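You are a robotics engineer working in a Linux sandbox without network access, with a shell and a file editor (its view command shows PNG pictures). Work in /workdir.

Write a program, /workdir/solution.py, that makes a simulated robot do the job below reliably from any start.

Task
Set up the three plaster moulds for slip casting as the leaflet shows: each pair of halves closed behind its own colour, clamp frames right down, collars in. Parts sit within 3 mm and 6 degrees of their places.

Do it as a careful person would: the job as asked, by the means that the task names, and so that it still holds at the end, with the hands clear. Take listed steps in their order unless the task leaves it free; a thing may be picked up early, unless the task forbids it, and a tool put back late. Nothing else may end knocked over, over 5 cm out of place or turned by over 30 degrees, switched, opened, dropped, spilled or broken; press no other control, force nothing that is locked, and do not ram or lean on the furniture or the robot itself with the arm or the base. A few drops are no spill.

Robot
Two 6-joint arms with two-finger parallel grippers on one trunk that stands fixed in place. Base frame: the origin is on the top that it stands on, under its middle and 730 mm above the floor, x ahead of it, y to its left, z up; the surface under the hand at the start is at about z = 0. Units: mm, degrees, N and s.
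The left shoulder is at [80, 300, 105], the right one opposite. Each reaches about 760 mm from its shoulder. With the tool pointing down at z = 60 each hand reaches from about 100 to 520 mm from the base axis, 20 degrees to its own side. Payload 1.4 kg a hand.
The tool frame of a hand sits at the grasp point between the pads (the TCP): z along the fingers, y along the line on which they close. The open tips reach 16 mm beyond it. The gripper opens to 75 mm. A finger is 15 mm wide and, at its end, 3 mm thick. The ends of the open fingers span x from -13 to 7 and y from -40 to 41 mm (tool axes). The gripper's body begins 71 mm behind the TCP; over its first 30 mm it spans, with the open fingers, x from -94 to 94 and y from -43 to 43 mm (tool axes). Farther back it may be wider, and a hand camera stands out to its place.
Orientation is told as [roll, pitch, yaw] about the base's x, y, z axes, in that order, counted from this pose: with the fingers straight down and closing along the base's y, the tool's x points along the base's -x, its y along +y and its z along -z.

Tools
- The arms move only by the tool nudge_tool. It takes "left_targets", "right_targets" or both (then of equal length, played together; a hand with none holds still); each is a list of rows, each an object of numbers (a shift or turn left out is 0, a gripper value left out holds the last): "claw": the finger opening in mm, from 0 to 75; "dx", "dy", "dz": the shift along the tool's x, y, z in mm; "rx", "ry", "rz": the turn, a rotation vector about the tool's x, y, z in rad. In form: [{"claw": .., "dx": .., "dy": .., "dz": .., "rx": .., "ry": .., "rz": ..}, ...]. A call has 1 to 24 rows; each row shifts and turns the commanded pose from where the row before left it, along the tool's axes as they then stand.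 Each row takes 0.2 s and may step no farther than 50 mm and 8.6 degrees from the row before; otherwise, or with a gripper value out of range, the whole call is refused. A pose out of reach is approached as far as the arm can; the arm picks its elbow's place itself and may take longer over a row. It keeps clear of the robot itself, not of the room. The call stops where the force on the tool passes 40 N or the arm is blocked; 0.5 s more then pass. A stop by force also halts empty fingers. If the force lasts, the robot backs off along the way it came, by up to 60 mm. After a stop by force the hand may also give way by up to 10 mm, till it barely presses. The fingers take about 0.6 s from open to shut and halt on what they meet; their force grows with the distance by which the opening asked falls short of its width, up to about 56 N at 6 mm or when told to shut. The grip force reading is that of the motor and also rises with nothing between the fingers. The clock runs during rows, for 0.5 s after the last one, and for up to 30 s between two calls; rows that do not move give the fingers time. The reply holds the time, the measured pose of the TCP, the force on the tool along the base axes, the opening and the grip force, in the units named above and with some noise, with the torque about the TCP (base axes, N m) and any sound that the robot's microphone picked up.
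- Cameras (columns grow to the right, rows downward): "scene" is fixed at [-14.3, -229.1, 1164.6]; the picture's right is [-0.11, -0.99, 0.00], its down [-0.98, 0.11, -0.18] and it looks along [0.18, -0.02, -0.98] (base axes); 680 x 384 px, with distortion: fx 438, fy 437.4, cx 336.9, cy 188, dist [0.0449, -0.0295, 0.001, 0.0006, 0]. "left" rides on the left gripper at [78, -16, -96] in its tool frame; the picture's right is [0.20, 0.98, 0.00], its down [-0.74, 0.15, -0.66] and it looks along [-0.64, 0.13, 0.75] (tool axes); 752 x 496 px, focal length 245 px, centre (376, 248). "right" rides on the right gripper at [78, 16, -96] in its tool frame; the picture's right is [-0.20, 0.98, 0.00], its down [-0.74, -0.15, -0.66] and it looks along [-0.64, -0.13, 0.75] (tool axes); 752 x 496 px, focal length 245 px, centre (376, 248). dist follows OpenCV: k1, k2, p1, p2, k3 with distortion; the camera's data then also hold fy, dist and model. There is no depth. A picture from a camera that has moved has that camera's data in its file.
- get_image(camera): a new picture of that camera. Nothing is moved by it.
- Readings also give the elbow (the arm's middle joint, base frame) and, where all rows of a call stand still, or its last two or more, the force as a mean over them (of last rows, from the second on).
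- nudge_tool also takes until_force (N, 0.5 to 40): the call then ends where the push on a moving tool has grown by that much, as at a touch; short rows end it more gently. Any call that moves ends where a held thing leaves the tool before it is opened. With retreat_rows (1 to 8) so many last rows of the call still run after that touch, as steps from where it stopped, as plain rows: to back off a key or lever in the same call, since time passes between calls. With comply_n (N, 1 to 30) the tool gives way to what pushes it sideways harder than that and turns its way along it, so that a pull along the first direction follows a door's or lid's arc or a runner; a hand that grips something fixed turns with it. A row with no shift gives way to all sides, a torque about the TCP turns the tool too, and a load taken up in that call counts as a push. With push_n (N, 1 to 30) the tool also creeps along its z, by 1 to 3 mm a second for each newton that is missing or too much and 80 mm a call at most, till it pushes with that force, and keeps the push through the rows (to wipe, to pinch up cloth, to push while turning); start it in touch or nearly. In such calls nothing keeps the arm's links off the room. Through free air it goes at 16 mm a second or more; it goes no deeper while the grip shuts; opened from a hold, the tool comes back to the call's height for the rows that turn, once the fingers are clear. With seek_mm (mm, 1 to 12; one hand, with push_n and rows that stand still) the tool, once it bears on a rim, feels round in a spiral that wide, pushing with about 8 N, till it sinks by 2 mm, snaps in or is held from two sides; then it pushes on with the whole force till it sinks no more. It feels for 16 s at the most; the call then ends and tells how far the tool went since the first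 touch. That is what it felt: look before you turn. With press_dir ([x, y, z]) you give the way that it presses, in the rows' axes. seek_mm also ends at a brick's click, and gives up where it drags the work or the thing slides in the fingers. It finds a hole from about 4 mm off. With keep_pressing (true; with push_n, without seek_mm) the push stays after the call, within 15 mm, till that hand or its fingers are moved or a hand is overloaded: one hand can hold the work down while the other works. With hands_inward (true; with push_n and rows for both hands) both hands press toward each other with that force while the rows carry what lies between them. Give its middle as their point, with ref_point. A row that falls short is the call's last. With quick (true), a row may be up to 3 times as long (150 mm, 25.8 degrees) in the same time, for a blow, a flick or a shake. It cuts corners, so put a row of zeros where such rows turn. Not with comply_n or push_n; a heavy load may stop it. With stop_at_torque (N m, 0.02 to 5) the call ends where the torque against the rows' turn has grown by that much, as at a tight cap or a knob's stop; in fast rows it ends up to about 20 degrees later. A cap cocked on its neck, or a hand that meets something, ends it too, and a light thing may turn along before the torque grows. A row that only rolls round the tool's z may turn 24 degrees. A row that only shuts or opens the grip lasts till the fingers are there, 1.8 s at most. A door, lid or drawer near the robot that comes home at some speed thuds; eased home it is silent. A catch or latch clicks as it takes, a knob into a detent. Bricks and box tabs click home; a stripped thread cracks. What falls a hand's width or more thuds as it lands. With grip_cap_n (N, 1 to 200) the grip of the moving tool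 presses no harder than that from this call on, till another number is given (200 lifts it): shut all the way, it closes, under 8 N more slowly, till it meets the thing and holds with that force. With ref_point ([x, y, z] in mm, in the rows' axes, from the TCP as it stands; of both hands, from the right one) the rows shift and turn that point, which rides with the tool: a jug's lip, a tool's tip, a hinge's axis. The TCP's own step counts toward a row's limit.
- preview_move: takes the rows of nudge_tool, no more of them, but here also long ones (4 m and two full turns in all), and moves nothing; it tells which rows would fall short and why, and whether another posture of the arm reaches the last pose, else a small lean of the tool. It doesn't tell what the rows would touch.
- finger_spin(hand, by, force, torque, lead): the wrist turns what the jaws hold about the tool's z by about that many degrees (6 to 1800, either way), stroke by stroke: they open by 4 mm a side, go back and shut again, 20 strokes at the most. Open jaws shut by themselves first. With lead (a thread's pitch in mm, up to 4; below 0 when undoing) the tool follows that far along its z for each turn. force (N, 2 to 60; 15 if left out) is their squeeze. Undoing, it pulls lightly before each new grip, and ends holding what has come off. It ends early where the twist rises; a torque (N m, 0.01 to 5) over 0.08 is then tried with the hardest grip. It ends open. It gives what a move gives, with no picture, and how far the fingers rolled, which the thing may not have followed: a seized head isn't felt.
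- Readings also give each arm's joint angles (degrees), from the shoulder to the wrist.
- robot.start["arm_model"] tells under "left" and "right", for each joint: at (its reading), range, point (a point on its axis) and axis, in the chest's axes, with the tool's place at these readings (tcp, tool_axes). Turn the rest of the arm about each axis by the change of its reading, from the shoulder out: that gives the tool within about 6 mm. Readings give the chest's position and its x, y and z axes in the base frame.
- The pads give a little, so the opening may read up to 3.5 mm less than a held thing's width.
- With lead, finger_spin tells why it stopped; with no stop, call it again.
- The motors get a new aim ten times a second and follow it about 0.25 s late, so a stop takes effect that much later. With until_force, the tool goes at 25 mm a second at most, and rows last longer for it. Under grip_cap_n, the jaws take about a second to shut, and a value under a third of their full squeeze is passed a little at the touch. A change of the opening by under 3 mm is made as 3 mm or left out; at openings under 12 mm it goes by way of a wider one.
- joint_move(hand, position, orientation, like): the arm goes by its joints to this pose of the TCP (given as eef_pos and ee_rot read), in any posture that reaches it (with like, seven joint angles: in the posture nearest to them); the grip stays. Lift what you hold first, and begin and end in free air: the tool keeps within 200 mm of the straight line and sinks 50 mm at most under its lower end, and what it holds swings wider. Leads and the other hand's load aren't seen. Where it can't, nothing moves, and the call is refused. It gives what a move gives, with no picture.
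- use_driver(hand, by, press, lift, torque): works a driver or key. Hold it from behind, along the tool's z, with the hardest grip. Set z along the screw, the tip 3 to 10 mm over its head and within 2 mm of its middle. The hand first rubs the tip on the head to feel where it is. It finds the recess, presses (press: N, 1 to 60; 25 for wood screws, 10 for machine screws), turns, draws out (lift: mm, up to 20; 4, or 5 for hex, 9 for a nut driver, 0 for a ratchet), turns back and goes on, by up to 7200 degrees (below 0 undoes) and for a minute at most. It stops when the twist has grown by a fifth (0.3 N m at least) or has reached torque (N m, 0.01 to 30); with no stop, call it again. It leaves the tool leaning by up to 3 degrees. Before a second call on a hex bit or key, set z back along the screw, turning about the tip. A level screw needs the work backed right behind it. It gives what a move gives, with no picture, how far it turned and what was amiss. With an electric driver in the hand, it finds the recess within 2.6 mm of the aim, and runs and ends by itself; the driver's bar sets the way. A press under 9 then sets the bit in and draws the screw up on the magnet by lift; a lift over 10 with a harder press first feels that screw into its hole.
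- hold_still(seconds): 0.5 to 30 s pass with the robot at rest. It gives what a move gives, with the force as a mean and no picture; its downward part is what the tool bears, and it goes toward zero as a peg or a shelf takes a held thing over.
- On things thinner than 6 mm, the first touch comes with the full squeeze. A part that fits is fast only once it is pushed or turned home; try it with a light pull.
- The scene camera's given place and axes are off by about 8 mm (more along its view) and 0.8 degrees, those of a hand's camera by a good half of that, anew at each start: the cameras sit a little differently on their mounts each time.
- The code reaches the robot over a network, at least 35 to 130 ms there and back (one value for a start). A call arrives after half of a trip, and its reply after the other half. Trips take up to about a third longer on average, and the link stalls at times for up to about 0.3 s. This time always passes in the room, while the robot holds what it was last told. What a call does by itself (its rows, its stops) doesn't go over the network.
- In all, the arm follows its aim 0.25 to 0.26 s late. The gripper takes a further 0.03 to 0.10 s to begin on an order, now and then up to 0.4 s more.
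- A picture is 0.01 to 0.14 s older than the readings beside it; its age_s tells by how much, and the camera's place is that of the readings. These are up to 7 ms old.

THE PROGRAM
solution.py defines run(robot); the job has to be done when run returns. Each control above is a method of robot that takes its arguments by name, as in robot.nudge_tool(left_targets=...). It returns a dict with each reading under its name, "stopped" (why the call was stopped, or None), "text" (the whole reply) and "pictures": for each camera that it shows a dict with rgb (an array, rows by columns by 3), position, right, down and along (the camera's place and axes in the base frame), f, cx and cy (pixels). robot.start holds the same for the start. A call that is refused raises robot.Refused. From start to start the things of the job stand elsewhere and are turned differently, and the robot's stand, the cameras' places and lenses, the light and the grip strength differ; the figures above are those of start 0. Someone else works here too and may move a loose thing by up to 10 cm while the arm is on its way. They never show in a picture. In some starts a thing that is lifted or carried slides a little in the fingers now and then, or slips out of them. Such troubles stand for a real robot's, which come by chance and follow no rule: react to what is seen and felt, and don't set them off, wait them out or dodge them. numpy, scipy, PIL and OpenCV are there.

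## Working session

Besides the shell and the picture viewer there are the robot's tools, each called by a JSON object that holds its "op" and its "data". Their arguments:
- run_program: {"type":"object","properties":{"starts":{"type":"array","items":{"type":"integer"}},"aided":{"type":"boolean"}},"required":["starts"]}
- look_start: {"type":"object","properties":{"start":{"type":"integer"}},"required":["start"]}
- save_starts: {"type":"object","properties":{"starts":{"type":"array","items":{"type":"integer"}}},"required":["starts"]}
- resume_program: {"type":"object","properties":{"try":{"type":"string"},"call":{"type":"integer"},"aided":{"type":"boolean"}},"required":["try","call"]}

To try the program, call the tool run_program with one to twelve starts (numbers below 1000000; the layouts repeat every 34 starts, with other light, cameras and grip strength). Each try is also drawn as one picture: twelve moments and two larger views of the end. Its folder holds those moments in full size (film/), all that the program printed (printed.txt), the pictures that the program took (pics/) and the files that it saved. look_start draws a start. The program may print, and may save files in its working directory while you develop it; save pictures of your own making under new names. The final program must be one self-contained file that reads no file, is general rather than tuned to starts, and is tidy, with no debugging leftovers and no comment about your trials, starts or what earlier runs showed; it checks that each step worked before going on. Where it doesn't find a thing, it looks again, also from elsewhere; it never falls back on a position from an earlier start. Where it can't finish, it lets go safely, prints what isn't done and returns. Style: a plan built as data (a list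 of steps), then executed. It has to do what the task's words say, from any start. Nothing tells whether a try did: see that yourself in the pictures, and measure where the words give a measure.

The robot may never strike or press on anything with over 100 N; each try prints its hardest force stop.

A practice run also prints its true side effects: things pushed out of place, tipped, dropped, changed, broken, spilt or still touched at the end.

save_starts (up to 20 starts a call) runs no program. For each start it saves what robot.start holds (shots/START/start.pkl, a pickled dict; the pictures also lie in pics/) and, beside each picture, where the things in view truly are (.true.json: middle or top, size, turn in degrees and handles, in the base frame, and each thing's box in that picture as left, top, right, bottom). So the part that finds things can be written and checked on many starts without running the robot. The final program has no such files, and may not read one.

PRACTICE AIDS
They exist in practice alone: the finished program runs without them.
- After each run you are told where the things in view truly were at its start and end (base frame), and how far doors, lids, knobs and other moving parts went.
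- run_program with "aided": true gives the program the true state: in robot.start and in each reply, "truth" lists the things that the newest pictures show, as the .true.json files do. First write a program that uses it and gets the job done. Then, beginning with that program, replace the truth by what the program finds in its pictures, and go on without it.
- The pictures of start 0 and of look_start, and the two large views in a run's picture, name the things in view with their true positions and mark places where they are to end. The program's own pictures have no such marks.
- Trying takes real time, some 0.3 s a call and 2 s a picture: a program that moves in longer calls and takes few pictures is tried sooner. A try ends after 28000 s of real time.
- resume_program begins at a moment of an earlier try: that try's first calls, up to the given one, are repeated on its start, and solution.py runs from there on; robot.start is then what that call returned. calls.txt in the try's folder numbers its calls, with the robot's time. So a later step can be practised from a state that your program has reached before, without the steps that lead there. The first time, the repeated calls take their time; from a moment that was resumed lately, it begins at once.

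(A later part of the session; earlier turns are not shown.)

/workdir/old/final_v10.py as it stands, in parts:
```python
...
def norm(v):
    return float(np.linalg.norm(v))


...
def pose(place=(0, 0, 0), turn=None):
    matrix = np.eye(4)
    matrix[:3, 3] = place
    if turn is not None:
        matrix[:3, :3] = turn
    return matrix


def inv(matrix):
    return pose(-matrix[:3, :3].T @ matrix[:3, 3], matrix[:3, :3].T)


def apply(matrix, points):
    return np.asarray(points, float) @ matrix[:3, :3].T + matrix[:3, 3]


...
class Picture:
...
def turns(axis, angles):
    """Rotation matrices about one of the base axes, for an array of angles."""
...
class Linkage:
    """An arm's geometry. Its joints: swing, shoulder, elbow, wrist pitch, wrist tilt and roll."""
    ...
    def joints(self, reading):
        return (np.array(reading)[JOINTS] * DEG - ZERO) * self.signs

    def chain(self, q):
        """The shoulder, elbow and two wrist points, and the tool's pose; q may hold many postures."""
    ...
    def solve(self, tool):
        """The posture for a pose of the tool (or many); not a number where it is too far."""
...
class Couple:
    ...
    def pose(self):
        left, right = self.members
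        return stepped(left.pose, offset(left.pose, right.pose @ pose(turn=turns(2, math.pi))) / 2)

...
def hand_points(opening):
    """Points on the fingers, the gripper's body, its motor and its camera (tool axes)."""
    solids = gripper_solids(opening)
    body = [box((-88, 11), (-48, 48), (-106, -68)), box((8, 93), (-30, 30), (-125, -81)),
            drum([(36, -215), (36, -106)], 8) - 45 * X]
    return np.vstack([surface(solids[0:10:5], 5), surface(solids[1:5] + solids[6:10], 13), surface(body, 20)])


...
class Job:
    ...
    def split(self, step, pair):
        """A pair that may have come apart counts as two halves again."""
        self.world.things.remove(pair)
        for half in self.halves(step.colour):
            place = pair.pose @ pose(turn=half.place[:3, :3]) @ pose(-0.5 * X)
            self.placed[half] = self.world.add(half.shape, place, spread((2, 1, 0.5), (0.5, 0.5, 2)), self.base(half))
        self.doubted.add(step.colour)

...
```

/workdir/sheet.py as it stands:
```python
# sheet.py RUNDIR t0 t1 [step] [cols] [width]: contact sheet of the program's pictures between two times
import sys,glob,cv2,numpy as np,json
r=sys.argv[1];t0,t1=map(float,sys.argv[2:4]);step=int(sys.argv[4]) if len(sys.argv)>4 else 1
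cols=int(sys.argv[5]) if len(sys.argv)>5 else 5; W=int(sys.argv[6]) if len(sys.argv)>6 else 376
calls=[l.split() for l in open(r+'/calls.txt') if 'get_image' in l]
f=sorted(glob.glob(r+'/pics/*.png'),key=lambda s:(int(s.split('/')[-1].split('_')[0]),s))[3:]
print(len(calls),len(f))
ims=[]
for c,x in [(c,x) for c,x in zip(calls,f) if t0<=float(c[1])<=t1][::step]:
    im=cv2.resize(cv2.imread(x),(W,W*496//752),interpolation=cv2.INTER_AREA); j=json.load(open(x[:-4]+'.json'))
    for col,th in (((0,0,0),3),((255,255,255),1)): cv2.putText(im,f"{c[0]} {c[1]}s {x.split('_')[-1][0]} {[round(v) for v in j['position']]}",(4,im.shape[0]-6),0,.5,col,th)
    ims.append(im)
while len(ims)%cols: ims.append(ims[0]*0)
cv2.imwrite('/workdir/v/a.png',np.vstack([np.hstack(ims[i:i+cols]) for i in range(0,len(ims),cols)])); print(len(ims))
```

View /workdir/v/a.png

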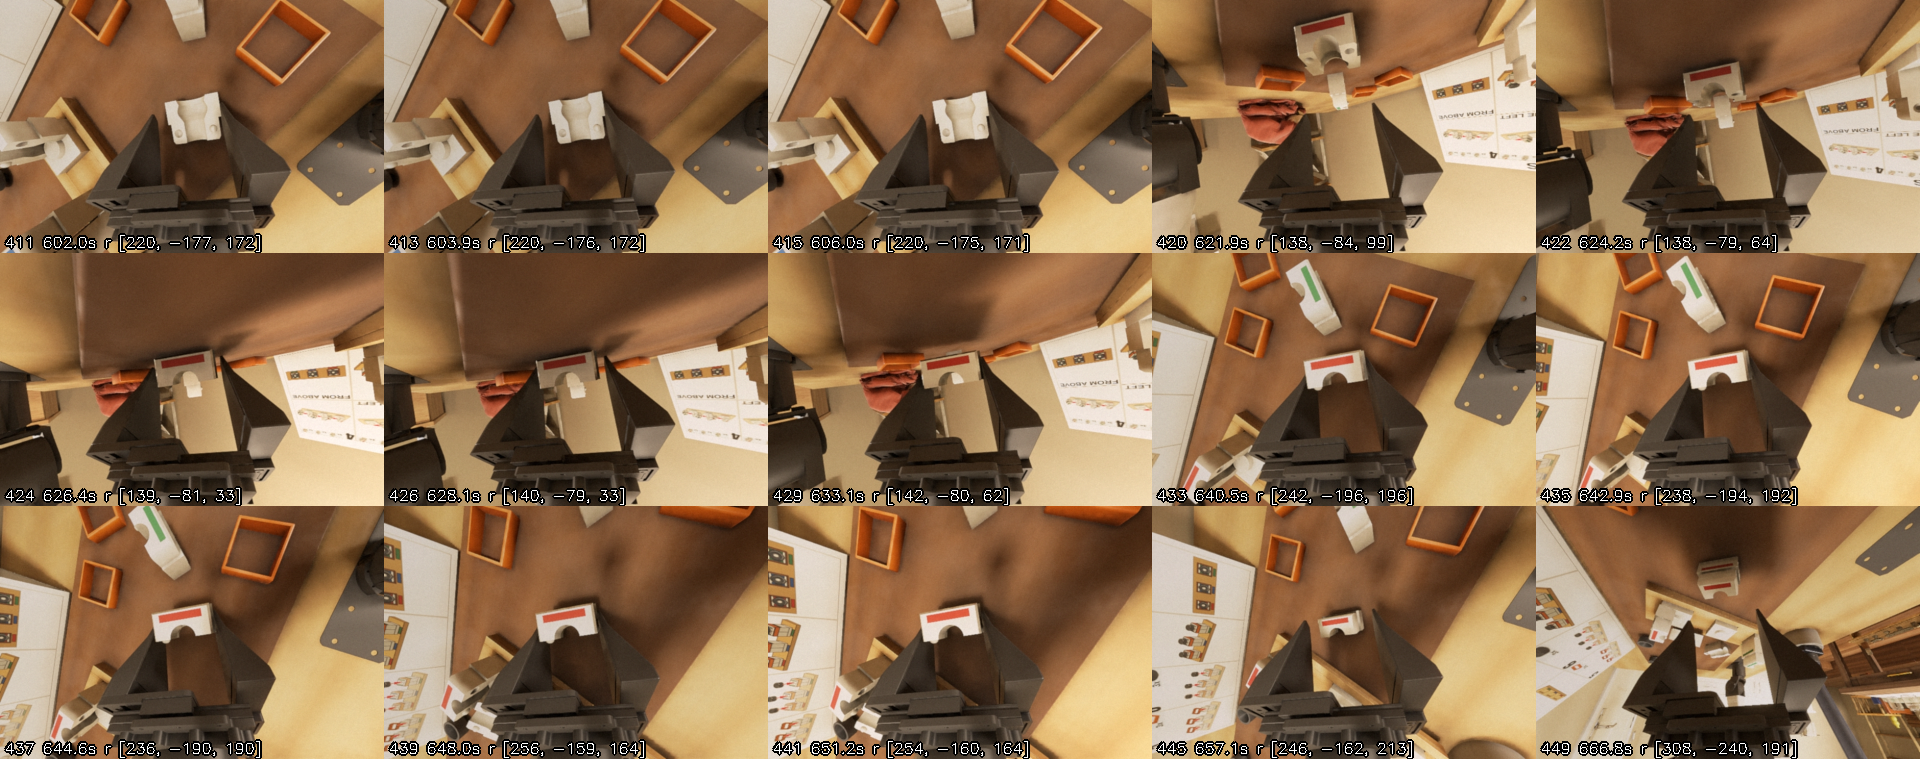

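```bash
cd /workdir; sed -n 1,205p src/g_plan.py; sed -n 365,406p src/g_plan.py
```

```text
# ---------------------------------------------------------------- grips, obstacles and routes

BITE = np.array([0, 0, 10.0])     # the point between the fingertips that a grip is aimed by (tool axes)


def surface(solids, spacing):
    """Points that cover the surfaces of convex solids."""
    points = []
    for corners in solids:
        for a, b, c in corners[ConvexHull(corners).simplices]:
            count = math.ceil(2 * max(norm(a - b), norm(a - c), norm(b - c)) / spacing)
            i, j = np.triu_indices(count + 1)
            points.append(a + np.outer(i / count, b - a) + np.outer(1 - j / count, c - a))
    points = np.vstack([*solids, *points])
    firsts = np.unique(np.round(points / spacing), axis=0, return_index=True)[1]
    return np.unique(np.vstack([*solids, points[firsts]]), axis=0)


@functools.cache
def hand_points(opening):
    """Points on the fingers, the gripper's body, its motor and its camera (tool axes)."""
    solids = gripper_solids(opening)
    body = [box((-88, 11), (-48, 48), (-106, -68)), box((8, 93), (-30, 30), (-125, -81)),
            drum([(36, -215), (36, -106)], 8) - 45 * X]
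    return np.vstack([surface(solids[0:10:5], 5), surface(solids[1:5] + solids[6:10], 13), surface(body, 20)])


@functools.cache
def shape_points(shape):
    return surface(shape.corners, 9)


FETCH = 2.0                       # the cost of a grip that will do to fetch a thing, but not to fit it


@dataclass(eq=False)
class Grip:
    pose: np.ndarray          # the tool in the thing's axes
    width: float
    cost: float

    @property
    def opening(self):
        return self.width + 15


def grip_at(point, lean, flip, width, cost=0.0, across=Y, up=Z):
    """The fingers close across one of the thing's axes; the hand comes from another and leans about the first."""
    turn = np.column_stack([np.cross(across, up), across, up]) @ turns(1, lean * DEG) @ TOOL_DOWN
    turn = turn @ turns(2, flip * math.pi)
    return Grip(pose(np.asarray(point, float) - turn @ BITE, turn), width, cost)


def half_grips(height):
    found, step = [], height - SHOULDER
    for lean, flip in itertools.product(range(-180, 180, 10), (0, 1)):
        if abs(lean) <= 50:
            found += [grip_at((x, 0, step - 8), lean, flip, 56, cost) for x, cost in ((-14, 0), (-19, 0.2))]
        if abs(lean) >= 40:
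            found.append(grip_at((-14 + 3 * np.sign(lean), 0, step - 9), lean, flip, 56, 0.1))
        if abs(lean) in (0, 30, 50, 60, 90, 120, 140):
            cost = 0.6 if 50 <= abs(lean) <= 60 else FETCH
            found.append(grip_at((-12.5 + np.sign(lean), 0, height - 10), lean, flip, 50, cost))
    for side, flip, lean in itertools.product((-1, 1), (0, 1), range(-40, 41, 20)):
        found.append(grip_at((-12.5, 17 * side, height - 11), lean, flip, 25, FETCH, -X))
        found += [grip_at((x, 19 * side, height / 2), lean, flip, height, FETCH, Z, up)
                  for x, up in ((-11, X), (-15, -X)) if height < 60]
    return found + [grip_at((-14, 22 * side, step - 9), lean * side, side < 0, 30, FETCH, -X)
                    for side in (-1, 1) for lean in (42, 46, 50, 70, 90)]


@functools.cache
def grips(shape):
    top, leans = shape.outline[:, 2].max(), range(-40, 41, 10)
    if shape in PAIR_SHAPES.values():
        return [grip_at((0, 0, top - 10), lean, flip, 50, across=-X) for lean in leans for flip in (0, 1)]
    if shape in HALF_SHAPES.values():
        return half_grips(top)
    width, heights, middle, offsets = {FOOT_SHAPE: (56, (15, 18), 7, (-17, 17)),
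                                       FRAME_SHAPE: (58, (9.5, 13), 8, (-17, 17)),
                                       COLLAR_SHAPE: (42, (17, 20), 14, ())}[shape]
    found = [grip_at((0, 0, height + abs(lean) / 12), lean, 0, width, cost)
             for lean in leans for height, cost in zip(heights, (0, 0.8))]
    found += [grip_at((x, 0, heights[0] + abs(lean) / 12 - 2), lean, 0, width, FETCH)
              for lean in range(-60, 61, 15) for x in offsets]
    steep = [side * lean for side in (-1, 1) for lean in (45, 50, 70, 90, 110, 130, 135, 140, 160)] + [180]
    return found + [grip_at((0, 0, heights[0] if abs(lean) < 60 else middle), lean, 0, width, 0.5) for lean in steep]


def overhang(grip, shape, below):
    """How far the fingers stand out over a half's parting face, below some height."""
    points = apply(grip.pose, hand_points(grip.width))
    return points[points[:, 2] < below, 0].max(initial=-99)


def raster(solids, step, heights):
    """Raises a height map to the tops of convex solids."""
    for corners in solids:
        planes = ConvexHull(corners).equations
        low = np.maximum((corners.min(0)[:2] - CORNER) // step, 0).astype(int)
        high = np.minimum((corners.max(0)[:2] - CORNER) // step + 2, heights.shape).astype(int)
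        if (high > low).all():
            cells = CORNER + step * (low + np.moveaxis(np.indices(high - low), 0, -1))
            slope = np.where(np.abs(planes[:, 2]) < 1e-4, 1e-4, planes[:, 2])
            levels = -(cells @ planes[:, :2].T + planes[:, 3] - 0.5) / slope
            top, bottom = levels[..., slope > 0].min(-1), levels[..., slope < 0].max(-1)
            patch = heights[low[0]:high[0], low[1]:high[1]]
            np.maximum(patch, np.where(top >= bottom, top, 0), out=patch)
    return heights


class Terrain:
    """Height maps of what the hand has to keep clear of, each with a wider margin than the one before."""
    STEP, MARGINS, COSTS = 2.0, (0, 2, 6, 12), (np.inf, 9.0, 3.0, 0.6, 0.0)

    def __init__(self, sight, without=(), resting_arm=None):
        def heights(solids):
            return raster(solids, self.STEP, np.zeros(EXTENT * int(CELL / self.STEP), np.float32))

        def placed(things):
            return [apply(thing.pose, corners) for thing in things for corners in thing.shape.corners]

        things = [thing for thing in sight.world.things if thing not in without and not thing.absent]
        floors = [thing for thing in things if thing.shape in (BOARD_SHAPE, BED_SHAPE)]
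        self.floor = heights(placed(floors) + [base_solids(arm.linkage)[1] for arm in sight.world.arms])
        self.parts = heights(placed(set(things) - set(floors) - {sight.leaflet}))
        fixed = placed([sight.leaflet]) + TRUNK + [base_solids(arm.linkage)[0] for arm in sight.world.arms]
        if resting_arm:
            fixed += robot_solids(resting_arm.linkage, resting_arm.q)
            fixed.append(apply(sight.world.tool(resting_arm), box((-95, 95), (-65, 65), (-130, 16))))
        fixed = grown(heights(fixed), 4)
        cloth = cv2.resize(sight.cloth, self.floor.shape[::-1], interpolation=cv2.INTER_NEAREST)
        self.maps = []
        for margin in self.MARGINS:
            solid = np.maximum(grown(np.maximum(self.parts, fixed), margin // 2), grown(cloth, min(6, 2 * margin - 12)))
            self.maps.append(np.maximum(grown(self.floor, 1) + 0.5 + margin / 8, solid + margin * (solid > 0)))
        self.wide = grown(self.maps[1], 18)

    def at(self, heights, points):
        cells = np.clip((points[..., :2] - CORNER) / self.STEP + 0.5, 0, np.array(heights.shape) - 1).astype(int)
        return heights[cells[..., 0], cells[..., 1]]

    def cost(self, tools, points):
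        """For each pose of the tool, the cost of how near the points (tool axes) come to anything."""
        there = points @ tools[:, :3, :3].transpose(0, 2, 1) + tools[:, None, :3, 3]
        return np.take(self.COSTS, sum((there[..., 2] > self.at(heights, there)).all(1) for heights in self.maps))

    def spares_arm(self, linkage, postures):
        """Whether the forearm stays clear in each posture."""
        points = linkage.chain(postures)[0]
        there = np.linspace(points[:, 1], points[:, 2], 7, axis=1)
        return (there[..., 2] - 38 > self.at(self.wide, there)).all(1)


def grown(heights, cells):
    return cv2.dilate(heights, disc(cells)) if cells >= 0 else cv2.erode(heights, disc(-cells))


def upward(tools):
    """The way that comes nearest to straight up and still runs along the pads."""
    closing = tools[..., :3, 1]
    return unit(Z - closing * closing[..., 2:])


def raised(tools, by):
    higher = tools.copy()
    higher[..., :3, 3] += upward(tools) * by
    return higher


def reading(world, arm, tools):
    """About the postures in which the arm truly takes these poses."""
    offsets, _, stand = world.errors[arm.hand][:3]
    return arm.linkage.solve(pose(arm.linkage.base) @ inv(stepped(pose(arm.linkage.base), stand)) @ tools) - offsets


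def headroom(world, arm, postures, points):
    """In each posture, how far the points (tool axes) are read to stay from the trunk and from the arms' stands."""
    tools = arm.linkage.tool(postures)
    there, gaps = points @ tools[:, :3, :3].transpose(0, 2, 1) + tools[:, None, :3, 3], []
    for base, plate in [(0 * X, 0), *((other.linkage.base, 80) for other in world.arms)]:
        x, y, z = np.moveaxis(there - base, -1, 0)
        gaps.append(np.sqrt(x ** 2 + y ** 2 + np.maximum(0, z - 122) ** 2) - 18)
        gaps.append(np.sqrt(x ** 2 + np.maximum(0, np.abs(y) - plate) ** 2 + np.maximum(0, z - 24) ** 2))
    return np.min(gaps, (0, 2))


def shunning(arm, tools):
    """The cost of poses like those that did not work out."""
    return sum(2.5 * (((tools[:, :3, :3] * tool[:3, :3]).sum((1, 2)) > 1 + 2 * math.cos(13 * DEG))
                      & (np.linalg.norm(tools[:, :3, 3] - tool[:3, 3], axis=1) < 15)) for tool in arm.shunned)


def reach_cost(world, arm, tools, rise):
    """How awkward it is for an arm to take these poses and to rise from them; half of the rise is a must."""
    low, high = reading(world, arm, tools), reading(world, arm, raised(tools, rise))
    room, spare = arm.linkage.room(low) / DEG, arm.linkage.room(high) / DEG + 2
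    with np.errstate(invalid="ignore"):
        cost = (1 + tools[..., 2, 2]) * 5 + np.maximum(0, 12 - np.minimum(room, spare)) / 6 + np.maximum(0, 4 - spare)
        return np.where((room > 4) & (room + spare > 8), cost + np.maximum(0, 2.2 - low[..., 2] / (20 * DEG)), np.inf)


@dataclass
                self.checked[stop] = self.stop(stop)
                self.table[stop] = self.checked[stop].costs.min(1).ravel()


def aloft(linkage, q, height, inward=1.0):
    """A posture like q, but with the hand at least so high; it leans outward as far as that needs."""
    tool, swing = linkage.tool(q), turns(2, q[0])
    place = tool[:3, 3] + Z * max(0, height - tool[2, 3])
    out = (place - linkage.base) @ swing[:, 0]
    tries = [pose(place - swing[:, 0] * (out - min(out, max(170, out * inward)) + nearer),
                  rot(-swing[:, 1] * lean * DEG) @ tool[:3, :3])
             for nearer in (0, 40, 80, 130) for lean in (0, 5, 10, 15, 20, 25, 30, 40, 55, 70)]
    postures = linkage.solve(np.array(tries))
    return postures[np.argmax(linkage.room(postures) > 3 * DEG)]


def transits(world, terrain, arm, goal, points, lowest=0):
    """Paths to the goal posture that are safe for the points (tool axes); the low and clear ones come first."""
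    linkage, error = arm.linkage, inv(arm.linkage.tool(arm.link)) @ world.tool(arm)
    ways, tight = itertools.product((1.0, 0.6), (0, 70, 95, 120, 145, 170, 200, 230, 270)), []
    for inward, height in sorted(ways, key=lambda way: way[1] < lowest):
        path = [aloft(linkage, q, height, inward) for q in (arm.link, goal) if height] + [goal]
        if inward < 1:
            path = [aloft(linkage, arm.link, height), *path[:-1], aloft(linkage, goal, height), goal]
        knots = [arm.link, *path]
        postures = np.vstack([np.linspace(a, b, 2 + int(np.abs(b - a).max() / (3 * DEG)))
                              for a, b in zip(knots, knots[1:])])
        if all(linkage.room(q) > 0 for q in path) and terrain.spares_arm(linkage, postures).all():
            tools = linkage.tool(postures) @ error
            apart = tools[:, None, :3, 3] - tools[[0, -1], :3, 3]
            ends, aside = (np.linalg.norm(apart[..., :axes], axis=2).min(1) for axes in (3, 2))
            tools[:, 2, 3] -= np.clip(ends / 4 - 2, -2, 12)
            costs = terrain.cost(tools, points)
            costs[(aside < 10) & np.isfinite(costs)] = 0      # straight over its ends, a path has no choice
            costs = np.where((ends < 25) & np.isinf(costs), 2 + (aside > 10) * 10, costs)
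            if not costs.any():
                yield path
            elif np.isfinite(costs).all():
                tight.append((costs.max() + costs.mean(), path))
    yield from (path for _, path in sorted(tight, key=lambda option: option[0]))
```

```bash
cd /workdir; sed -n 79,133p src/i_hands.py; sed -n 210,222p src/i_hands.py; sed -n 250,345p src/i_hands.py; grep -n "def gripper_solids" -A32 src/b_shapes.py; grep -n "def robot_solids" -A22 src/*.py | cut -d- -f3-; sed -n 23,88p src/d_arm.py
```

```text
    def go(self, path, **options):
        stopped = drive({self.arm: path}, **options)
        if self.load and self.arm.opening < self.load.move.grip.width - 9:
            thing, thing.pose = self.load.thing, self.world.tool(self.arm) @ self.load.pose
            self.load = self.aimed = None
            thing.lose()
            raise Trouble(f"the {thing.shape.name} slipped out")
        if stopped:
            raise (Balk if stopped == OUT_OF_REACH else Trouble)(f"the {self.arm.hand} arm was stopped: {stopped}")
        if options.get("free", True) and norm(self.arm.force) > 20:
            raise Trouble(f"the {self.arm.hand} arm has met something")

    def travel(self, goal, **options):
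        """Takes the working arm to a posture, around whatever is in the way."""
        arm, other = sorted(self.arms, key=lambda arm: arm is not self.arm)
        points = hand_points(round(arm.opening / 5) * 5)
        if self.load:
            points = np.vstack([points, apply(self.load.pose, shape_points(self.load.thing.shape))])
        paths = transits(self.world, Terrain(self.sight, (), other), arm, goal, points, 0 if self.load else 120)
        path = next((path for path in paths if "would meet" not in arm.preview(path, options.get("claw"))), None)
        if path is None:
            raise NoWay("there is no free way")
        log("travel", arm.hand, [arm.linkage.tool(q)[:3, 3].round() for q in path])  #DEV
        self.go([q for q in path for _ in range(2)], stride=32 if self.load else 45, **options)

    def over(self, arm, tool, height):
        """A posture so high over a pose of the tool: straight over it, if the wrist allows."""
        high = raised(tool, height)
        q = self.world.posture(arm, high)
        if arm.linkage.room(q) < 3 * DEG or norm(offset(self.world.tool(arm, q), high)) > 1:
            q = aloft(arm.linkage, self.world.posture(arm, tool), high[2, 3])
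        return q

    def permits(self, arm, tool, opening):
        """Whether the robot would take the parked arm down to a pose."""
        top = self.over(arm, tool, 65)
        path = [aloft(arm.linkage, q, 200, inward) for q, inward in ((arm.aim, 0), (top, 0), (top, 1))]
        path += [top, *(self.world.posture(arm, raised(tool, height)) for height in (25, 0))]
        return "short" not in arm.preview(path, opening)

    def risk(self, arm, tool, opening):
        """The cost of a pose at which the robot would balk, or nearly, for coming too close to its own body."""
        if headroom(self.world, arm, reading(self.world, arm, tool[None]), hand_points(opening))[0] > 100:
            return 0
        for known, risk in arm.risks:
            if (np.abs(offset(known, tool)) < slack(2, 2, 2, 2)).all():
                return risk
        self.use(None)
        stand = min([0 * X, *(other.linkage.base for other in self.arms)], key=lambda base: norm(base - tool[:3, 3]))
        nearer = shifted(tool, 5 * unit((stand - tool[:3, 3]) * (1, 1, 0)) - 4 * Z)
        risk = np.inf if not self.permits(arm, tool, opening) else 0 if self.permits(arm, nearer, opening) else 6
        log("== risk", arm.hand, tool[:3, 3].round(), tool[:3, 2].round(1), risk)  #DEV
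        arm.risks.append((tool, risk))
        return risk

        log("aligned", show(self.error(goal())))  #DEV
        return (np.abs(self.error(goal())) < 2.5 * within).all()

    def rise(self, by, **options):
        """Draws the hand up along its pads, as far as the wrist allows."""
        tool = self.world.tool(self.arm)
        path = [self.world.posture(self.arm, raised(tool, height)) for height in np.linspace(0, by, 5)[1:]]
        path = [q for q in path if self.arm.linkage.room(q) > DEG and np.abs(q - self.arm.q).max() < 45 * DEG]
        if len(path) < 4:
            path.append(aloft(self.arm.linkage, path[-1] if path else self.arm.link, tool[2, 3] + by))
        self.go(path, stride=15, **options)

    def back_off(self):
    def straddle(self, thing, move):
        """Brings the open fingers down on both sides of a thing."""
        def goal(height=0.0):
            return raised(thing.pose @ move.twin @ move.grip.pose, height) @ AT_BITE

        def clear():
            return ((apply(thing.pose, thing.shape.outline) - goal()[:3, 3]) @ upward(goal())).max() + 10

        self.aimed, paired = goal() @ inv(AT_BITE), len(thing.shape.parts) > 1
        self.travel(self.over(self.arm, self.aimed, clear() + 45), claw=move.grip.opening, rest=2)
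        self.confirm(thing, spread((4, 4, 0.2), (0.2, 0.2, 4)) / (1 + 5 * paired))
        self.steer(goal(clear() + 6), None, stride=20)
        self.confirm(thing, spread((1.5, 1.5, 0.2), (0.2, 0.2, 1.5)) / (1 + 5 * paired))
        if not self.align(lambda: goal(clear() + 6), slack(2.5, 6, 3, 3), thing.members, 3):
            raise Trouble(f"the fingers can't be brought over the {thing.shape.name}")
        within = slack(0.9, 2, 2, 1.2) if paired else slack(1.4, 1.6, 3, 2.5)
        try:
            self.steer(goal(1), None)
            self.confirm(thing, spread((1, 1, 0.2), (0.2, 0.2, 1)) / (1 + 5 * paired))
            if self.align(goal, within, thing.members, 3):
                return
        except Balk:
            self.look(*thing.members)
        if paired or (np.abs(in_axes(goal()) @ self.error(goal())) > NEAR_ENOUGH).any():
            raise Trouble(f"the fingers don't get down beside the {thing.shape.name}")
        log("== NEAR ENOUGH", show(in_axes(goal()) @ self.error(goal())))  #DEV

    def grasp(self, thing, move):
        """Takes hold of a thing and gives its pose in the tool's axes; None if the fingers don't close to its width."""
        self.use(move.arm)
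        self.straddle(thing, move)
        grip = move.grip
        bite, meant = inv(thing.pose @ move.twin) @ self.world.tool(self.arm) @ AT_BITE, grip.pose @ AT_BITE
        across = meant[:3, 1].round()
        bite = shifted(bite, across * (across @ (meant - bite)[:3, 3]))
        for squeeze in SQUEEZES:
            self.go([self.arm.link], claw=0, rest=4, free=False, grip_cap_n=squeeze)
            excess = self.arm.opening - grip.width
            log("closed", self.arm.opening, show(in_axes(meant) @ offset(meant, bite)))  #DEV
            if -6 < excess < (0.3 if grip.width > 40 else 4.5):
                if excess < 0.3:
                    bite[:3, :3] = aligning(bite[:3, 1], across) @ bite[:3, :3]
                return AT_BITE @ inv(bite)
        self.let_go(grip)
        return None

    def lift(self):
        self.rise(28, rest=2)
        self.look()

    def let_go(self, grip):
        self.load = None
        self.go([], free=False)
        self.go([self.arm.link], claw=grip.opening, rest=3, free=False)

    def release(self, place, doubt, base=None):
        """Opens the fingers, draws back and looks whether the thing has come to rest where it should."""
        thing, tool = self.load.thing, self.world.tool(self.arm)
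        self.world.put(thing, place, doubt, base)
        self.let_go(self.load.move.grip)
        self.rise(apply(thing.pose, thing.shape.outline)[:, 2].max() - apply(tool, BITE)[2] + 25, rest=2)
        self.aimed = None
        return self.confirm(thing, spread(0.1, 0.1))

    def bring(self, goal, height):
        """Carries the load to some height over the goal."""
        self.aimed = goal @ inv(self.frame)
        self.travel(self.world.posture(self.arm, shifted(goal, height * Z), self.frame), rest=2)

    def jostle(self, things):
        """Allows that whatever stands on a foot has been pushed about on it."""
        for thing in things:
            if thing.base and thing.base.shape is FOOT_SHAPE:
                self.world.loosen(thing, spread((0.6, 0.6, 0.03), (0.03, 0.03, 0.6)))

    def press(self, goal, watched, drag=0.0):
        """Aims the load at a goal that it may not get to; the arm's own give makes the push."""
        self.steer(goal, slack(0.5, 1, 2.5, 1), drag, stride=5, free=False)
        self.jostle(watched)
        self.look(*watched)

    def set_down(self, goal):
        """Stands the load on level ground."""
        self.bring(goal, 22)
        self.look()
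        self.align(lambda: shifted(goal, 7 * Z), slack(5, 3, 2, 6), (), 2)
        goal = shifted(goal, -self.error(goal)[:3] * (1, 1, 0))
        for push in (2.5, 5):
            self.press(shifted(goal, -push * Z), ())
            if self.height(goal) < 1.2:
                break
        thing = self.load.thing
        self.release(self.world.tool(self.arm) @ self.load.pose, spread((1.5, 1.5, 2), 2.5))
        self.world.put(thing, *self.sight.seat(thing.shape, thing.pose))

    def lay_down(self):
220:def gripper_solids(opening):
221-    """Convex pieces of the fingers and of the gripper's body (tool axes)."""
222-    sections = [(16, -6, 2.6), (-12.7, -30, 7.6), (-36, -50, 17.5), (-55, -75, 25.3), (-64, -92, 25.3),
223-                (-80, -92, 25.3)]
224-    solids = []
225-    for side in (-1, 1):
226-        for pair in zip(sections, sections[1:]):
227-            solids.append(np.vstack([box((back, 7.4), (side * opening / 2, side * (opening / 2 + thick)), (z,))
228-                                     for z, back, thick in pair]))
229-    return solids + [box((-85, 8), (-46, 46), (-106, -70))]
230-
231-
232-FOOT_SHAPE, FRAME_SHAPE, COLLAR_SHAPE, BED_SHAPE = foot_shape(), frame_shape(), collar_shape(), bed_shape()
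233-HALF_SHAPES = {colour: half_shape(colour) for colour in POCKETS}
234-PAIR_SHAPES = {colour: pair_shape(colour) for colour in POCKETS}
235-BOARD_SHAPE, LEAFLET_SHAPE = board_shape(), leaflet_shape()
src/f_find.py:10:def robot_solids(linkage, q):
    """Solids around an arm's links."""
    points = linkage.chain(q)[0]
    knots = np.vstack([np.linspace(a, b, 4, endpoint=False) for a, b in zip(points, points[1:])] + [points[-1]])
    ball = drum([(22, -38), (42, -14), (42, 14), (22, 38)], 8)
    return [np.vstack([a + ball, b + ball]) for a, b in zip(knots, knots[1:])]


def base_solids(linkage):
    return [linkage.base + drum([(46, 0), (46, 130)]), linkage.base + box((-38, 38), (-102, 102), (0, 5))]


MAST = [drum([(22, z)]) - X * (z - 100) / 4.5 for z in range(100, 500, 50)]
TRUNK = [drum([(52, 0), (52, 40), (36, 115)])] + [np.vstack(pair) for pair in zip(MAST, MAST[1:])]


# Tests on a pixel's tints and on its brightness.
COLOURS = {
    "white": lambda a, b, light: (abs(a - b / 2 - 0.14) < 0.09) & (abs(b - light / 880) < 0.15) & (light > 55),
    "dark": lambda a, b, light: (abs(a - b / 2 - 0.13) < 0.08) & (abs(b - 0.29) < 0.12) & (light < 150),
    "orange": lambda a, b, light: (a < light / 1200 - 0.22) & (b < -0.22) & (a > b - 0.2),
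    "red": lambda a, b, light: (a < -0.15) & (a < b - 0.17) & (b > -0.3),
    "green": lambda a, b, light: (a > 0.22) & (a - b / 1.5 > 0.2 + light / 1500) & (b < 0.3),
class Linkage:
    """An arm's geometry. Its joints: swing, shoulder, elbow, wrist pitch, wrist tilt and roll."""

    def __init__(self, model, chest):
        points, axes = np.array(model["point"])[JOINTS] + chest, np.array(model["axis"])[JOINTS]
        tool = np.array(model["tool_axes"]).T
        mirror = np.sign(axes[0, 2])
        self.signs = np.array([mirror, 1, 1, 1, mirror, mirror])
        q = self.joints(model["at"])
        self.limits = np.sort((np.array(model["range"])[JOINTS].T * DEG - ZERO) * self.signs, axis=0)
        self.limits[0, 2] = max(self.limits[0, 2], STRETCHED)
        self.base = points[0] * (1, 1, 0)
        flat = (points - self.base) @ turns(2, q[0])
        self.shoulder = flat[1] * (1, 0, 1)
        pitches = turns(1, np.cumsum(q[1:4]))
        self.links = [(flat[i + 2] - flat[i + 1]) @ pitches[i] * keep
                      for i, keep in enumerate([(0, 0, 1), (1, 0, 1), (0, 0, 1)])]
        wrist = self.base + turns(2, q[0]) @ (self.shoulder + sum(p @ link for p, link in zip(pitches, self.links)))
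        self.tip = (np.array(model["tcp"]) + chest - wrist) @ tool * (1, 0, 1)

    def joints(self, reading):
        return (np.array(reading)[JOINTS] * DEG - ZERO) * self.signs

    def chain(self, q):
        """The shoulder, elbow and two wrist points, and the tool's pose; q may hold many postures."""
        swing = turns(2, q[..., 0])
        points = [self.base + swing @ self.shoulder]
        for i, link in enumerate(self.links):
            frame = swing @ turns(1, q[..., 1:i + 2].sum(-1))
            points.append(points[-1] + frame @ link)
        tool = np.zeros(q.shape[:-1] + (4, 4))
        tool[..., :3, :3] = frame @ turns(0, q[..., 4]) @ turns(2, q[..., 5])
        tool[..., :3, 3], tool[..., 3, 3] = points[-1] + tool[..., :3, :3] @ self.tip, 1
        return np.stack(points, -2), tool

    def tool(self, q):
        return self.chain(q)[1]

    def jacobian(self, q):
        """The tool's step for a turn of each joint."""
        points, tool = self.chain(q)
        swing = turns(2, q[0])
        axes = np.array([Z, swing[:, 1], swing[:, 1], swing[:, 1], swing @ turns(1, q[1:4].sum())[:, 0], tool[:3, 2]])
        return np.vstack([np.cross(axes, tool[:3, 3] - np.vstack([self.base, points, points[-1]])).T, axes.T])

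    def solve(self, tool):
        """The posture for a pose of the tool (or many); not a number where it is too far."""
        turn = tool[..., :3, :3]
        wrist = tool[..., :3, 3] - turn @ self.tip - self.base
        swing = np.arctan2(wrist[..., 1], wrist[..., 0])
        rest = turns(2, -swing) @ turn
        pitch = np.arctan2(rest[..., 0, 2], rest[..., 2, 2]) % (2 * math.pi)
        upper, fore, last = (norm(link) for link in self.links)
        out = np.hypot(wrist[..., 0], wrist[..., 1]) - last * np.sin(pitch) - self.shoulder[0]
        up = wrist[..., 2] - last * np.cos(pitch) - self.shoulder[2]
        with np.errstate(invalid="ignore"):
            bend = np.arccos((out ** 2 + up ** 2 - upper ** 2 - fore ** 2) / (2 * upper * fore))
        shoulder = np.arctan2(out, up) - np.arctan2(fore * np.sin(bend), upper + fore * np.cos(bend))
        elbow = bend - math.atan2(self.links[1][0], self.links[1][2])
        return np.stack([swing, shoulder, elbow, pitch - shoulder - elbow, np.arcsin(-rest[..., 1, 2].clip(-1, 1)),
                         np.arctan2(rest[..., 1, 0], rest[..., 1, 1])], -1)

    def room(self, q):
        """How far a posture stays from the ends of the joints; below zero where it can't be taken."""
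        return np.nan_to_num(np.minimum(q - self.limits[0], self.limits[1] - q).min(-1), nan=-1.0)
```

{"op": "save_starts", "data": {"starts": [314]}}

```text
shots/314: start.pkl, pics/000_scene.true.json, pics/000_right.true.json, pics/000_left.true.json
```

```bash
cd /workdir; sed -n 95,235p src/d_arm.py; sed -n 66,78p src/i_hands.py; sed -n 222,231p src/i_hands.py; sed -n 224,300p src/g_plan.py
```

```text
class Arm:
    """Drives one arm by postures, and makes up for the friction that leaves each joint short of its aim."""

    def __init__(self, robot, hand):
        self.robot, self.hand = robot, hand
        self.linkage = Linkage(robot.start["arm_model"][hand], np.array(robot.start["chest position"]))
        self.q = self.linkage.joints(robot.start[f"{hand}_joint angles"])
        self.lash, self.heading, self.play = np.zeros(6), np.zeros(6), np.full(6, 0.1 * DEG)
        self.read(robot.start)
        self.aim, self.shunned, self.risks = self.q.copy(), [], []
        self.friction = np.array([0.27, 0.97, 0.84, 0.56, 0.62, 0.52]) * DEG
        self.doubt = np.diag(np.repeat([0.6, 0.08], 6) * DEG) ** 2
        picture = Picture(robot.start["pictures"][hand])
        self.mount = find_mount(picture, hand, self.opening, inv(self.linkage.tool(self.q)) @ picture.camera)
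        self.gains = find_gains(picture)

    def read(self, reply):
        self.clock = reply["clock"]
        self.opening, self.force, place, rpy, angles = (reply[f"{self.hand}_{name}"] for name in (
            "grip_width", "contact_force", "eef_pos", "ee_rot", "joint angles"))
        tool = pose(place, Rotation.from_euler("xyz", rpy, degrees=True).as_matrix() @ TOOL_DOWN)
        q = self.linkage.joints(angles)
        weights = np.array([1, 1, 1, 1 / DEG, 1 / DEG, 1 / DEG]) ** 2
        slopes = self.linkage.jacobian(q)
        q += np.linalg.solve(slopes.T * weights @ slopes + np.eye(6) / DEG ** 2,
                             slopes.T * weights @ offset(self.linkage.tool(q), tool))
        self.reach(q)

    def reach(self, q):
        """Notes a new posture, and on which side of its play it leaves each joint."""
        self.lash, self.q = np.clip(self.lash + (q - self.q) / self.play, -1, 1), q

    @property
    def link(self):
        """The posture of the links, which trail their motors by the play."""
        return self.q - self.play * self.lash

    def burden(self, q):
        """By how much each joint's friction is scaled in a posture: the shoulder's grows with the reach."""
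        reach = norm((self.linkage.chain(q)[0][-1] - self.linkage.base)[:2])
        return np.array([1, max(0.35, reach / 330), 1, 1, 1, 1])

    def rows(self, path, stride):
        """The rows that lead the links through the postures; the slack is taken up before the first leg.

        Without any postures, the rows ease off, so that the arm presses on nothing.
        """
        aims, q = [self.aim], self.link
        if not path:
            aims, self.heading = list(np.linspace(self.aim, self.within(self.q), 3)), np.zeros(6)
        for goal in path:
            turning = (goal - q) * self.heading < 0
            moves = np.abs(goal - q) > np.where(turning, LEAST_REVERSAL, 0.03 * DEG)
            self.heading = np.where(moves, np.sign(goal - q), self.heading)
            lead = self.friction * self.burden(goal) + self.play - SHYNESS * turning
            lead = np.where(moves, lead * self.heading, aims[-1] - q)
            goal = np.where(moves, goal, q)
            if len(aims) == 1 and 0.4 * DEG < np.abs(q + lead - aims[-1]).max() < 4 * DEG:
                aims.append(self.within(q + 0.15 * (aims[-1] - q) + 0.85 * lead))
            start, end = aims[-1], self.within(goal + lead)
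            count = 1
            while True:
                leg = np.linspace(start, end, count + 1)
                tools = self.linkage.tool(leg)
                steps = np.array([offset(a, b) for a, b in zip(tools, tools[1:])])
                excess = max(np.linalg.norm(steps[:, :3], axis=1).max() / stride,
                             np.linalg.norm(steps[:, 3:], axis=1).max() / (8.3 * DEG))
                if excess <= 1:
                    break
                count = max(count + 1, math.ceil(count * excess))
            aims.extend(leg[1:])
            q = goal
        self.aim = aims[-1].copy()
        return as_rows(self.linkage.tool(np.array(aims)))

    def preview(self, path, claw=None):
        """What the robot says of a path of postures, without moving."""
        knots, count = [self.aim, *path], 24 // len(path)
        legs = [np.linspace(a, b, count, endpoint=False) for a, b in zip(knots, knots[1:])]
        rows = as_rows(self.linkage.tool(np.vstack([*legs, path[-1]])))
        if claw is not None:
            rows[0]["claw"] = float(claw)
        text = self.robot.preview_move(**{f"{self.hand}_targets": rows})["text"]
        if "short" in text: log("preview", text[:300])  #DEV
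        return text

    def within(self, q):
        return np.clip(q, self.linkage.limits[0] + 1.5 * DEG, self.linkage.limits[1] - 1.5 * DEG)

    def learn(self, before, settled, free):
        """After a move in free air, mends the idea of the aim and of the friction by how far each joint trails."""
        travel, linkage, burden = np.abs(self.q - before), self.linkage, self.burden(self.q)
        carry = np.eye(12)
        carry[:6, :6] = np.linalg.solve(linkage.jacobian(self.q), lever(
            linkage.tool(self.q)[:3, 3] - linkage.tool(before)[:3, 3]) @ linkage.jacobian(before))
        self.doubt = carry @ self.doubt @ carry.T + np.diag(np.repeat([1, 0.02], 6)) * DEG ** 2 * (
            0.001 + 0.015 * travel.sum())
        for joint, heading in enumerate(self.heading if free else ()):
            behind, band = self.aim[joint] - self.q[joint], self.friction[joint] * burden[joint]
            if travel[joint] < 0.25 * DEG or self.lash[joint] * heading <= 0:
                heading = np.sign(behind)
                if abs(behind) < band:
                    continue
            slope, surprise = np.kron([1, heading * burden[joint]], np.eye(6)[joint]), behind - heading * band
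            noise = (0.1 * DEG + min(0.1 * DEG if settled else 0.3 * DEG, 0.02 * travel[joint])) ** 2
            self.doubt[joint, joint] += max(0, surprise ** 2 / 4 - noise - slope @ self.doubt @ slope)
            gain = self.doubt @ slope / (slope @ self.doubt @ slope + noise)
            self.aim -= gain[:6] * surprise
            self.friction += gain[6:] * surprise
            self.doubt -= np.outer(gain, slope @ self.doubt)


def drive(paths, stride=45, claw=None, rest=0, free=True, **options):
    """Plays paths of postures, one for each arm given, at once; tells why the move was stopped, if it was."""
    before = {arm: arm.q for arm in paths}
    rows = {arm: arm.rows(path, stride) for arm, path in paths.items()}
    count = max(1, max(map(len, rows.values())) + rest)
    for own in rows.values():
        own.extend({} for _ in range(count - len(own)))
        if claw is not None:
            own[0]["claw"] = float(claw)
    robot = next(iter(paths)).robot
    for first in range(0, count, 24):
        targets = {f"{arm.hand}_targets": own[first:first + 24] for arm, own in rows.items()}
        try:
            reply = robot.nudge_tool(**targets, **options)
        except robot.Refused as refusal:
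            reply = {**robot.hold_still(seconds=0.5), "stopped": f"refused ({refusal})"}
        stopped = reply["stopped"] or (OUT_OF_REACH if OUT_OF_REACH in reply["text"] else None)
        if stopped:
            break
    for arm, path in paths.items():
        for passed in path[:-1]:
            arm.reach(passed)
        arm.read(reply)
        arm.behind = arm.aim - arm.q  #DEV
        if stopped:
            arm.aim, arm.heading = arm.q.copy(), np.zeros(6)
            arm.doubt[:6, :6] += np.eye(6) * (0.7 * DEG) ** 2
        arm.learn(before[arm], rest > 2, free and rest > 1 and not stopped and norm(arm.force) < 8)
    log_drive(paths, count, reply)  #DEV
class Hands:
    """Moves the arms, one at a time, by what their cameras see."""

    def __init__(self, robot):
        self.arms = [Arm(robot, hand) for hand in HANDS]
        self.world = World(self.arms)
        self.sight = Sight(robot, self.world)
        self.arm = self.load = self.aimed = None

    @property
    def clock(self):
        return max(arm.clock for arm in self.arms)

    def back_off(self):
        """Draws the hand up from wherever a move went wrong, and shuns the pose that it was making for."""
        if self.aimed is not None:
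            self.arm.shunned.append(self.aimed)
            self.aimed = None
        with contextlib.suppress(Trouble):
            if self.arm and self.world.tool(self.arm)[2, 3] < 180:
                self.rise(45, rest=2)

    def confirm(self, whole, doubt):
class Router:
    """Finds the cheapest chain of grips that takes a thing to a goal, setting it down on the way if need be.

    A daring one lets the hand come very near to other things, and sets a thing down as aslant as it lies.
    """
    RELAY = 4.0

    def __init__(self, sight, thing, risk, daring=False):
        self.sight, self.world, self.thing, self.shape = sight, sight.world, thing, thing.shape
        self.risk, self.daring = risk, daring
        self.terrain, self.grips = Terrain(sight, thing.members), grips(thing.shape)
        self.twins = thing.shape.twins[::2 if len(thing.shape.twins) > 4 else 1]
        self.sides = self.twins[:, None] @ np.array([grip.pose for grip in self.grips])
        self.rise = 30 + self.shape.radius / 2
        points = apply(thing.pose, shape_points(thing.shape))
        sunk = np.clip((self.terrain.at(self.terrain.floor, points) - points[:, 2]).max() - 0.5, 0, 8)
        self.first = Holds(thing.pose, self.costs(shifted(thing.pose, sunk * Z), self.terrain))
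        self.stops = None

    def reach(self, places, open_=True):
        """Costs by place, arm, side and grip, as far as the arms' reach goes."""
        tools = places[:, None, None] @ self.sides
        own = np.array([grip.cost for grip in self.grips])
        costs = np.full((len(places), 2) + self.sides.shape[:2], np.inf)
        for i, arm in enumerate(self.world.arms):
            near = (tools[..., 2, 2] < -0.45) & (np.linalg.norm(tools[..., :3, 3] - arm.linkage.base, axis=-1) < 640)
            costs[:, i][near & open_] = reach_cost(self.world, arm, tools[near & open_], self.rise)
        return costs + own / 2

    def costs(self, place, terrain, least=15):
        """Costs by arm, side and grip of holding the thing at a place, with some headroom at least."""
        costs = self.reach(place[None])[0]
        for g in np.flatnonzero(np.isfinite(costs).any((0, 1))):
            tools, points = place @ self.sides[:, g], hand_points(self.grips[g].opening)
            nearness = np.maximum(terrain.cost(tools, points), terrain.cost(raised(tools, 25), points))
            costs[:, :, g] += np.where(nearness <= terrain.COSTS[2 - self.daring], nearness, np.inf)
        for own, arm in zip(costs, self.world.arms):
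            open_ = np.isfinite(own)
            tools = place @ self.sides[open_]
            postures = reading(self.world, arm, tools)
            gaps = headroom(self.world, arm, postures, hand_points(70)[::3])
            own[open_] += np.where(terrain.spares_arm(arm.linkage, postures) & (gaps > least),
                                   np.maximum(0, 70 - gaps) / 8 + shunning(arm, tools), np.inf)
        return costs

    def lay_out_stops(self):
        """Poses in which the thing could be set down on free, level ground: as it lies now, or more upright."""
        terrain, shape = self.terrain, self.shape
        spots = np.column_stack([GRID[::7, ::7].reshape(-1, 2), np.zeros(GRID[::7, ::7].size // 2)])
        depth = on_board(self.sight.board.pose, spots)
        spots[:, 2] = BOARD * (depth > 0)
        taken = grown(np.maximum(terrain.floor, terrain.maps[1] - 2), int(shape.radius / 2) + 6)
        spots = spots[(terrain.at(taken, spots) < spots[:, 2] + 1.5) & (np.abs(depth) > shape.radius) & (depth > -130)
                      & (spots[:, 0] > 90) & (np.hypot(spots[:, 0], spots[:, 1]) > 170)
                      & np.all([np.linalg.norm(spots - arm.linkage.base, axis=1) > 160 for arm in self.world.arms], 0)]
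        now, stops, table = shape.up(self.thing.pose), [], []
        ups = [up for up in shape.ups + shape.tumbles
               if up[2] > now[2] + 0.1 or (self.twins[:, :3, :3] @ up @ now).max() > 0.96]
        for up in ups + [self.thing.pose[2, :3]] * self.daring:
            for yaw in range(0, 360 // len(self.twins) if abs(up[2]) > 0.99 else 360, 20):
                place = resting(shape, up, yaw * DEG)
                lowest = [[(hand_points(grip.width) @ tool[2, :3]).min() + tool[2, 3]
                           for grip, tool in zip(self.grips, side)] for side in place @ self.sides]
                stops.append(np.array([shifted(place, spot) for spot in spots]).reshape(-1, 4, 4))
                table.append(self.reach(stops[-1], np.array(lowest) > 0.8).min(2).reshape(-1, 2 * len(self.grips)))
        self.stops, self.table, self.checked = np.vstack(stops), np.vstack(table), {}
        self.detours = np.linalg.norm(self.stops[:, :2, 3] - self.thing.pose[:2, 3], axis=1) / 1000

    def vet(self, holds, hold):
        """Adds the risk of meeting the robot's own body to a hold's cost, once; tells whether there is any."""
        i, g = divmod(hold, len(self.grips))
        index = i, holds.costs[i, :, g].argmin(), g
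        if index in holds.vetted:
            return False
        holds.vetted.add(index)
        risk = self.risk(self.world.arms[i], holds.place @ self.sides[index[1:]], self.grips[g].opening)
        holds.costs[index] += risk
```

```bash
cd /workdir; export OMP_NUM_THREADS=1; cat > t_k314.py <<'E'
import sys,pickle,json,glob,numpy as np,importlib.util
spec=importlib.util.spec_from_file_location('m','old/final_v10.py'); m=importlib.util.module_from_spec(spec); sys.modules['m']=m; spec.loader.exec_module(m)
np.set_printoptions(precision=0,suppress=True,linewidth=200)
st=pickle.load(open('shots/314/start.pkl','rb'))
L=m.Linkage(st['arm_model']['right'],np.array(st['chest position']))
q0=L.joints(st['right_joint angles']); mount=m.inv(L.tool(q0))@m.Picture(st['pictures']['right']).camera
print('links',L.links,'tip',L.tip,'base',L.base,'limits',L.limits/m.DEG)
r='runs/029_start314'
calls=[l.split() for l in open(r+'/calls.txt') if 'get_image' in l]
f=sorted(glob.glob(r+'/pics/*.png'),key=lambda s:(int(s.split('/')[-1].split('_')[0]),s))[3:]
Q={}
for c,x in zip(calls,f):
    if 590<float(c[1])<670:
        j=json.load(open(x[:-4]+'.json')); cam=m.pose(j['position'],np.column_stack([j['right'],j['down'],j['along']]))
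        tool=cam@m.inv(mount); q=L.solve(tool); Q[int(c[0])]=q; p=L.chain(q)[0]
        hp=m.apply(tool,m.hand_points(70)); 
        d=np.maximum(np.abs((hp-[231,0,72])@m.turns(2,171*m.DEG))-[25,28,36],0); k=np.linalg.norm(d,axis=1).argmin()
        print(c[0],c[1],'q',q/m.DEG,'tcp',tool[:3,3],'z',np.round(tool[:3,2]*100),'wrists',p[2],p[3],'gap %.0f'%np.linalg.norm(d[k]),m.hand_points(70)[k])
pickle.dump(Q,open('/tmp/Q.pkl','wb'))
E
python t_k314.py; awk '$1>=414 && $1<=436' runs/029_start314/calls.txt | tr '\n' ';'
```

```text
links [array([ -0.,  -0., 264.]), array([-60.,  -0., 245.]), array([-0., -0., 74.])] tip [ 44.   0. 166.] base [  60. -300.    0.] limits [[-148.  -88.   24.  -88.  -88. -118.]
 [ 173.  118.  175.   88.   88.  118.]]
405 595.1 q [ 75.  -0. 127.  75.  36. -62.] tcp [ 227. -173.  107.] z [ 49. -44. -75.] wrists [125. -56. 271.] [118. -82. 203.] gap 43 [-80. -60. -72.]
407 597.3 q [ 74.   4. 132.  66.  35. -62.] tcp [ 229. -175.   69.] z [ 48. -44. -76.] wrists [129. -57. 236.] [122. -82. 167.] gap 42 [-80. -60. -72.]
409 599.7 q [ 75.   6. 134.  59.  35. -62.] tcp [ 229. -167.   51.] z [ 49. -40. -77.] wrists [127. -58. 221.] [120. -80. 151.] gap 36 [-80. -60. -72.]
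411 602.0 q [ 75.   7. 133.  59.  35. -61.] tcp [ 229. -166.   47.] z [ 49. -41. -77.] wrists [127. -54. 218.] [121. -77. 148.] gap 34 [-80. -60. -72.]
413 603.9 q [ 75.   7. 133.  59.  35. -60.] tcp [ 229. -165.   47.] z [ 49. -41. -77.] wrists [127. -53. 218.] [121. -76. 148.] gap 32 [-80. -60. -72.]
415 606.0 q [ 75.   7. 133.  59.  35. -60.] tcp [ 229. -164.   47.] z [ 49. -41. -77.] wrists [127. -52. 217.] [121. -75. 147.] gap 31 [-80. -60. -72.]
420 621.9 q [ 65.  -4. 122.  83.  48. 111.] tcp [ 225. -174.  102.] z [ 57. -53. -63.] wrists [164. -78. 309.] [ 153. -102.  240.] gap 66 [  7.  60. -80.]
422 624.2 q [ 65.  -1. 127.  74.  47. 111.] tcp [ 224. -170.   64.] z [ 57. -52. -64.] wrists [164. -76. 274.] [153. -99. 204.] gap 52 [  7.  60. -80.]
424 626.4 q [ 65.   2. 132.  67.  47. 112.] tcp [ 224. -173.   34.] z [ 56. -53. -64.] wrists [165. -78. 243.] [ 154. -101.  174.] gap 54 [  11.   48. -106.]
426 628.1 q [ 65.   2. 132.  66.  47. 112.] tcp [ 225. -172.   33.] z [ 56. -53. -64.] wrists [166. -78. 243.] [ 155. -101.  173.] gap 53 [  11.   48. -106.]
429 633.1 q [ 64.  -2. 129.  73.  47. 112.] tcp [ 226. -172.   61.] z [ 56. -52. -65.] wrists [166. -82. 272.] [ 155. -103.  202.] gap 55 [  11.   48. -106.]
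433 640.5 q [ 62.  12. 122.  71.  33. -53.] tcp [ 252. -191.   72.] z [ 31. -56. -76.] wrists [196. -42. 238.] [182. -69. 171.] gap 23 [ -88.  -48. -106.]
435 642.9 q [ 62.  13. 121.  71.  33. -50.] tcp [ 252. -187.   68.] z [ 31. -56. -76.] wrists [199. -36. 234.] [184. -64. 167.] gap 17 [ -88.  -48. -106.]
437 644.6 q [ 63.  14. 120.  70.  32. -48.] tcp [ 252. -182.   66.] z [ 31. -56. -77.] wrists [199. -31. 233.] [185. -59. 165.] gap 12 [ -88.  -48. -106.]
439 648.0 q [ 63.  19. 116.  61.  32. -52.] tcp [ 274. -137.   42.] z [ 37. -45. -82.] wrists [205. -12. 224.] [196. -30. 153.] gap 0 [-92. -50. -74.]
441 651.2 q [ 63.  19. 116.  61.  33. -51.] tcp [ 276. -138.   43.] z [ 39. -45. -80.] wrists [205. -12. 222.] [196. -30. 151.] gap 0 [-92. -35. -80.]
445 657.1 q [ 64.  13. 111.  72.  33. -50.] tcp [ 268. -139.   92.] z [ 38. -44. -81.] wrists [197. -14. 273.] [188. -33. 202.] gap 0 [-92. -50. -74.]
449 666.8 q [ 36.  -4. 108.  73. -16. -85.] tcp [ 270. -143.  121.] z [-12.  25. -96.] wrists [ 265. -151.  367.] [ 268. -149.  293.] gap 87 [-30. -43. -13.]
451 669.2 q [ 36.  -3. 116.  63. -16. -81.] tcp [ 274. -137.   82.] z [-11.  26. -96.] wrists [ 267. -147.  328.] [ 272. -144.  254.] gap 68 [-62. -35. -45.]
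414 605.9 s nudge_tool;415 606.0 s get_image;416 608.5 s nudge_tool;417 614.7 s preview_move;418 620.1 s nudge_tool;419 621.8 s nudge_tool;420 621.9 s get_image;421 624.1 s nudge_tool;422 624.2 s get_image;423 626.2 s nudge_tool;424 626.4 s get_image;425 628.0 s nudge_tool;426 628.1 s get_image;427 631.0 s nudge_tool;428 633.0 s nudge_tool;429 633.1 s get_image;430 633.5 s preview_move;431 639.0 s nudge_tool;432 640.4 s nudge_tool;433 640.5 s get_image;434 642.8 s nudge_tool;435 642.9 s get_image;436 644.5 s nudge_tool;
```

```bash
cd /workdir; python sheet.py runs/029_start314 640 658 1 2 752
```

```text
449 449
6
```

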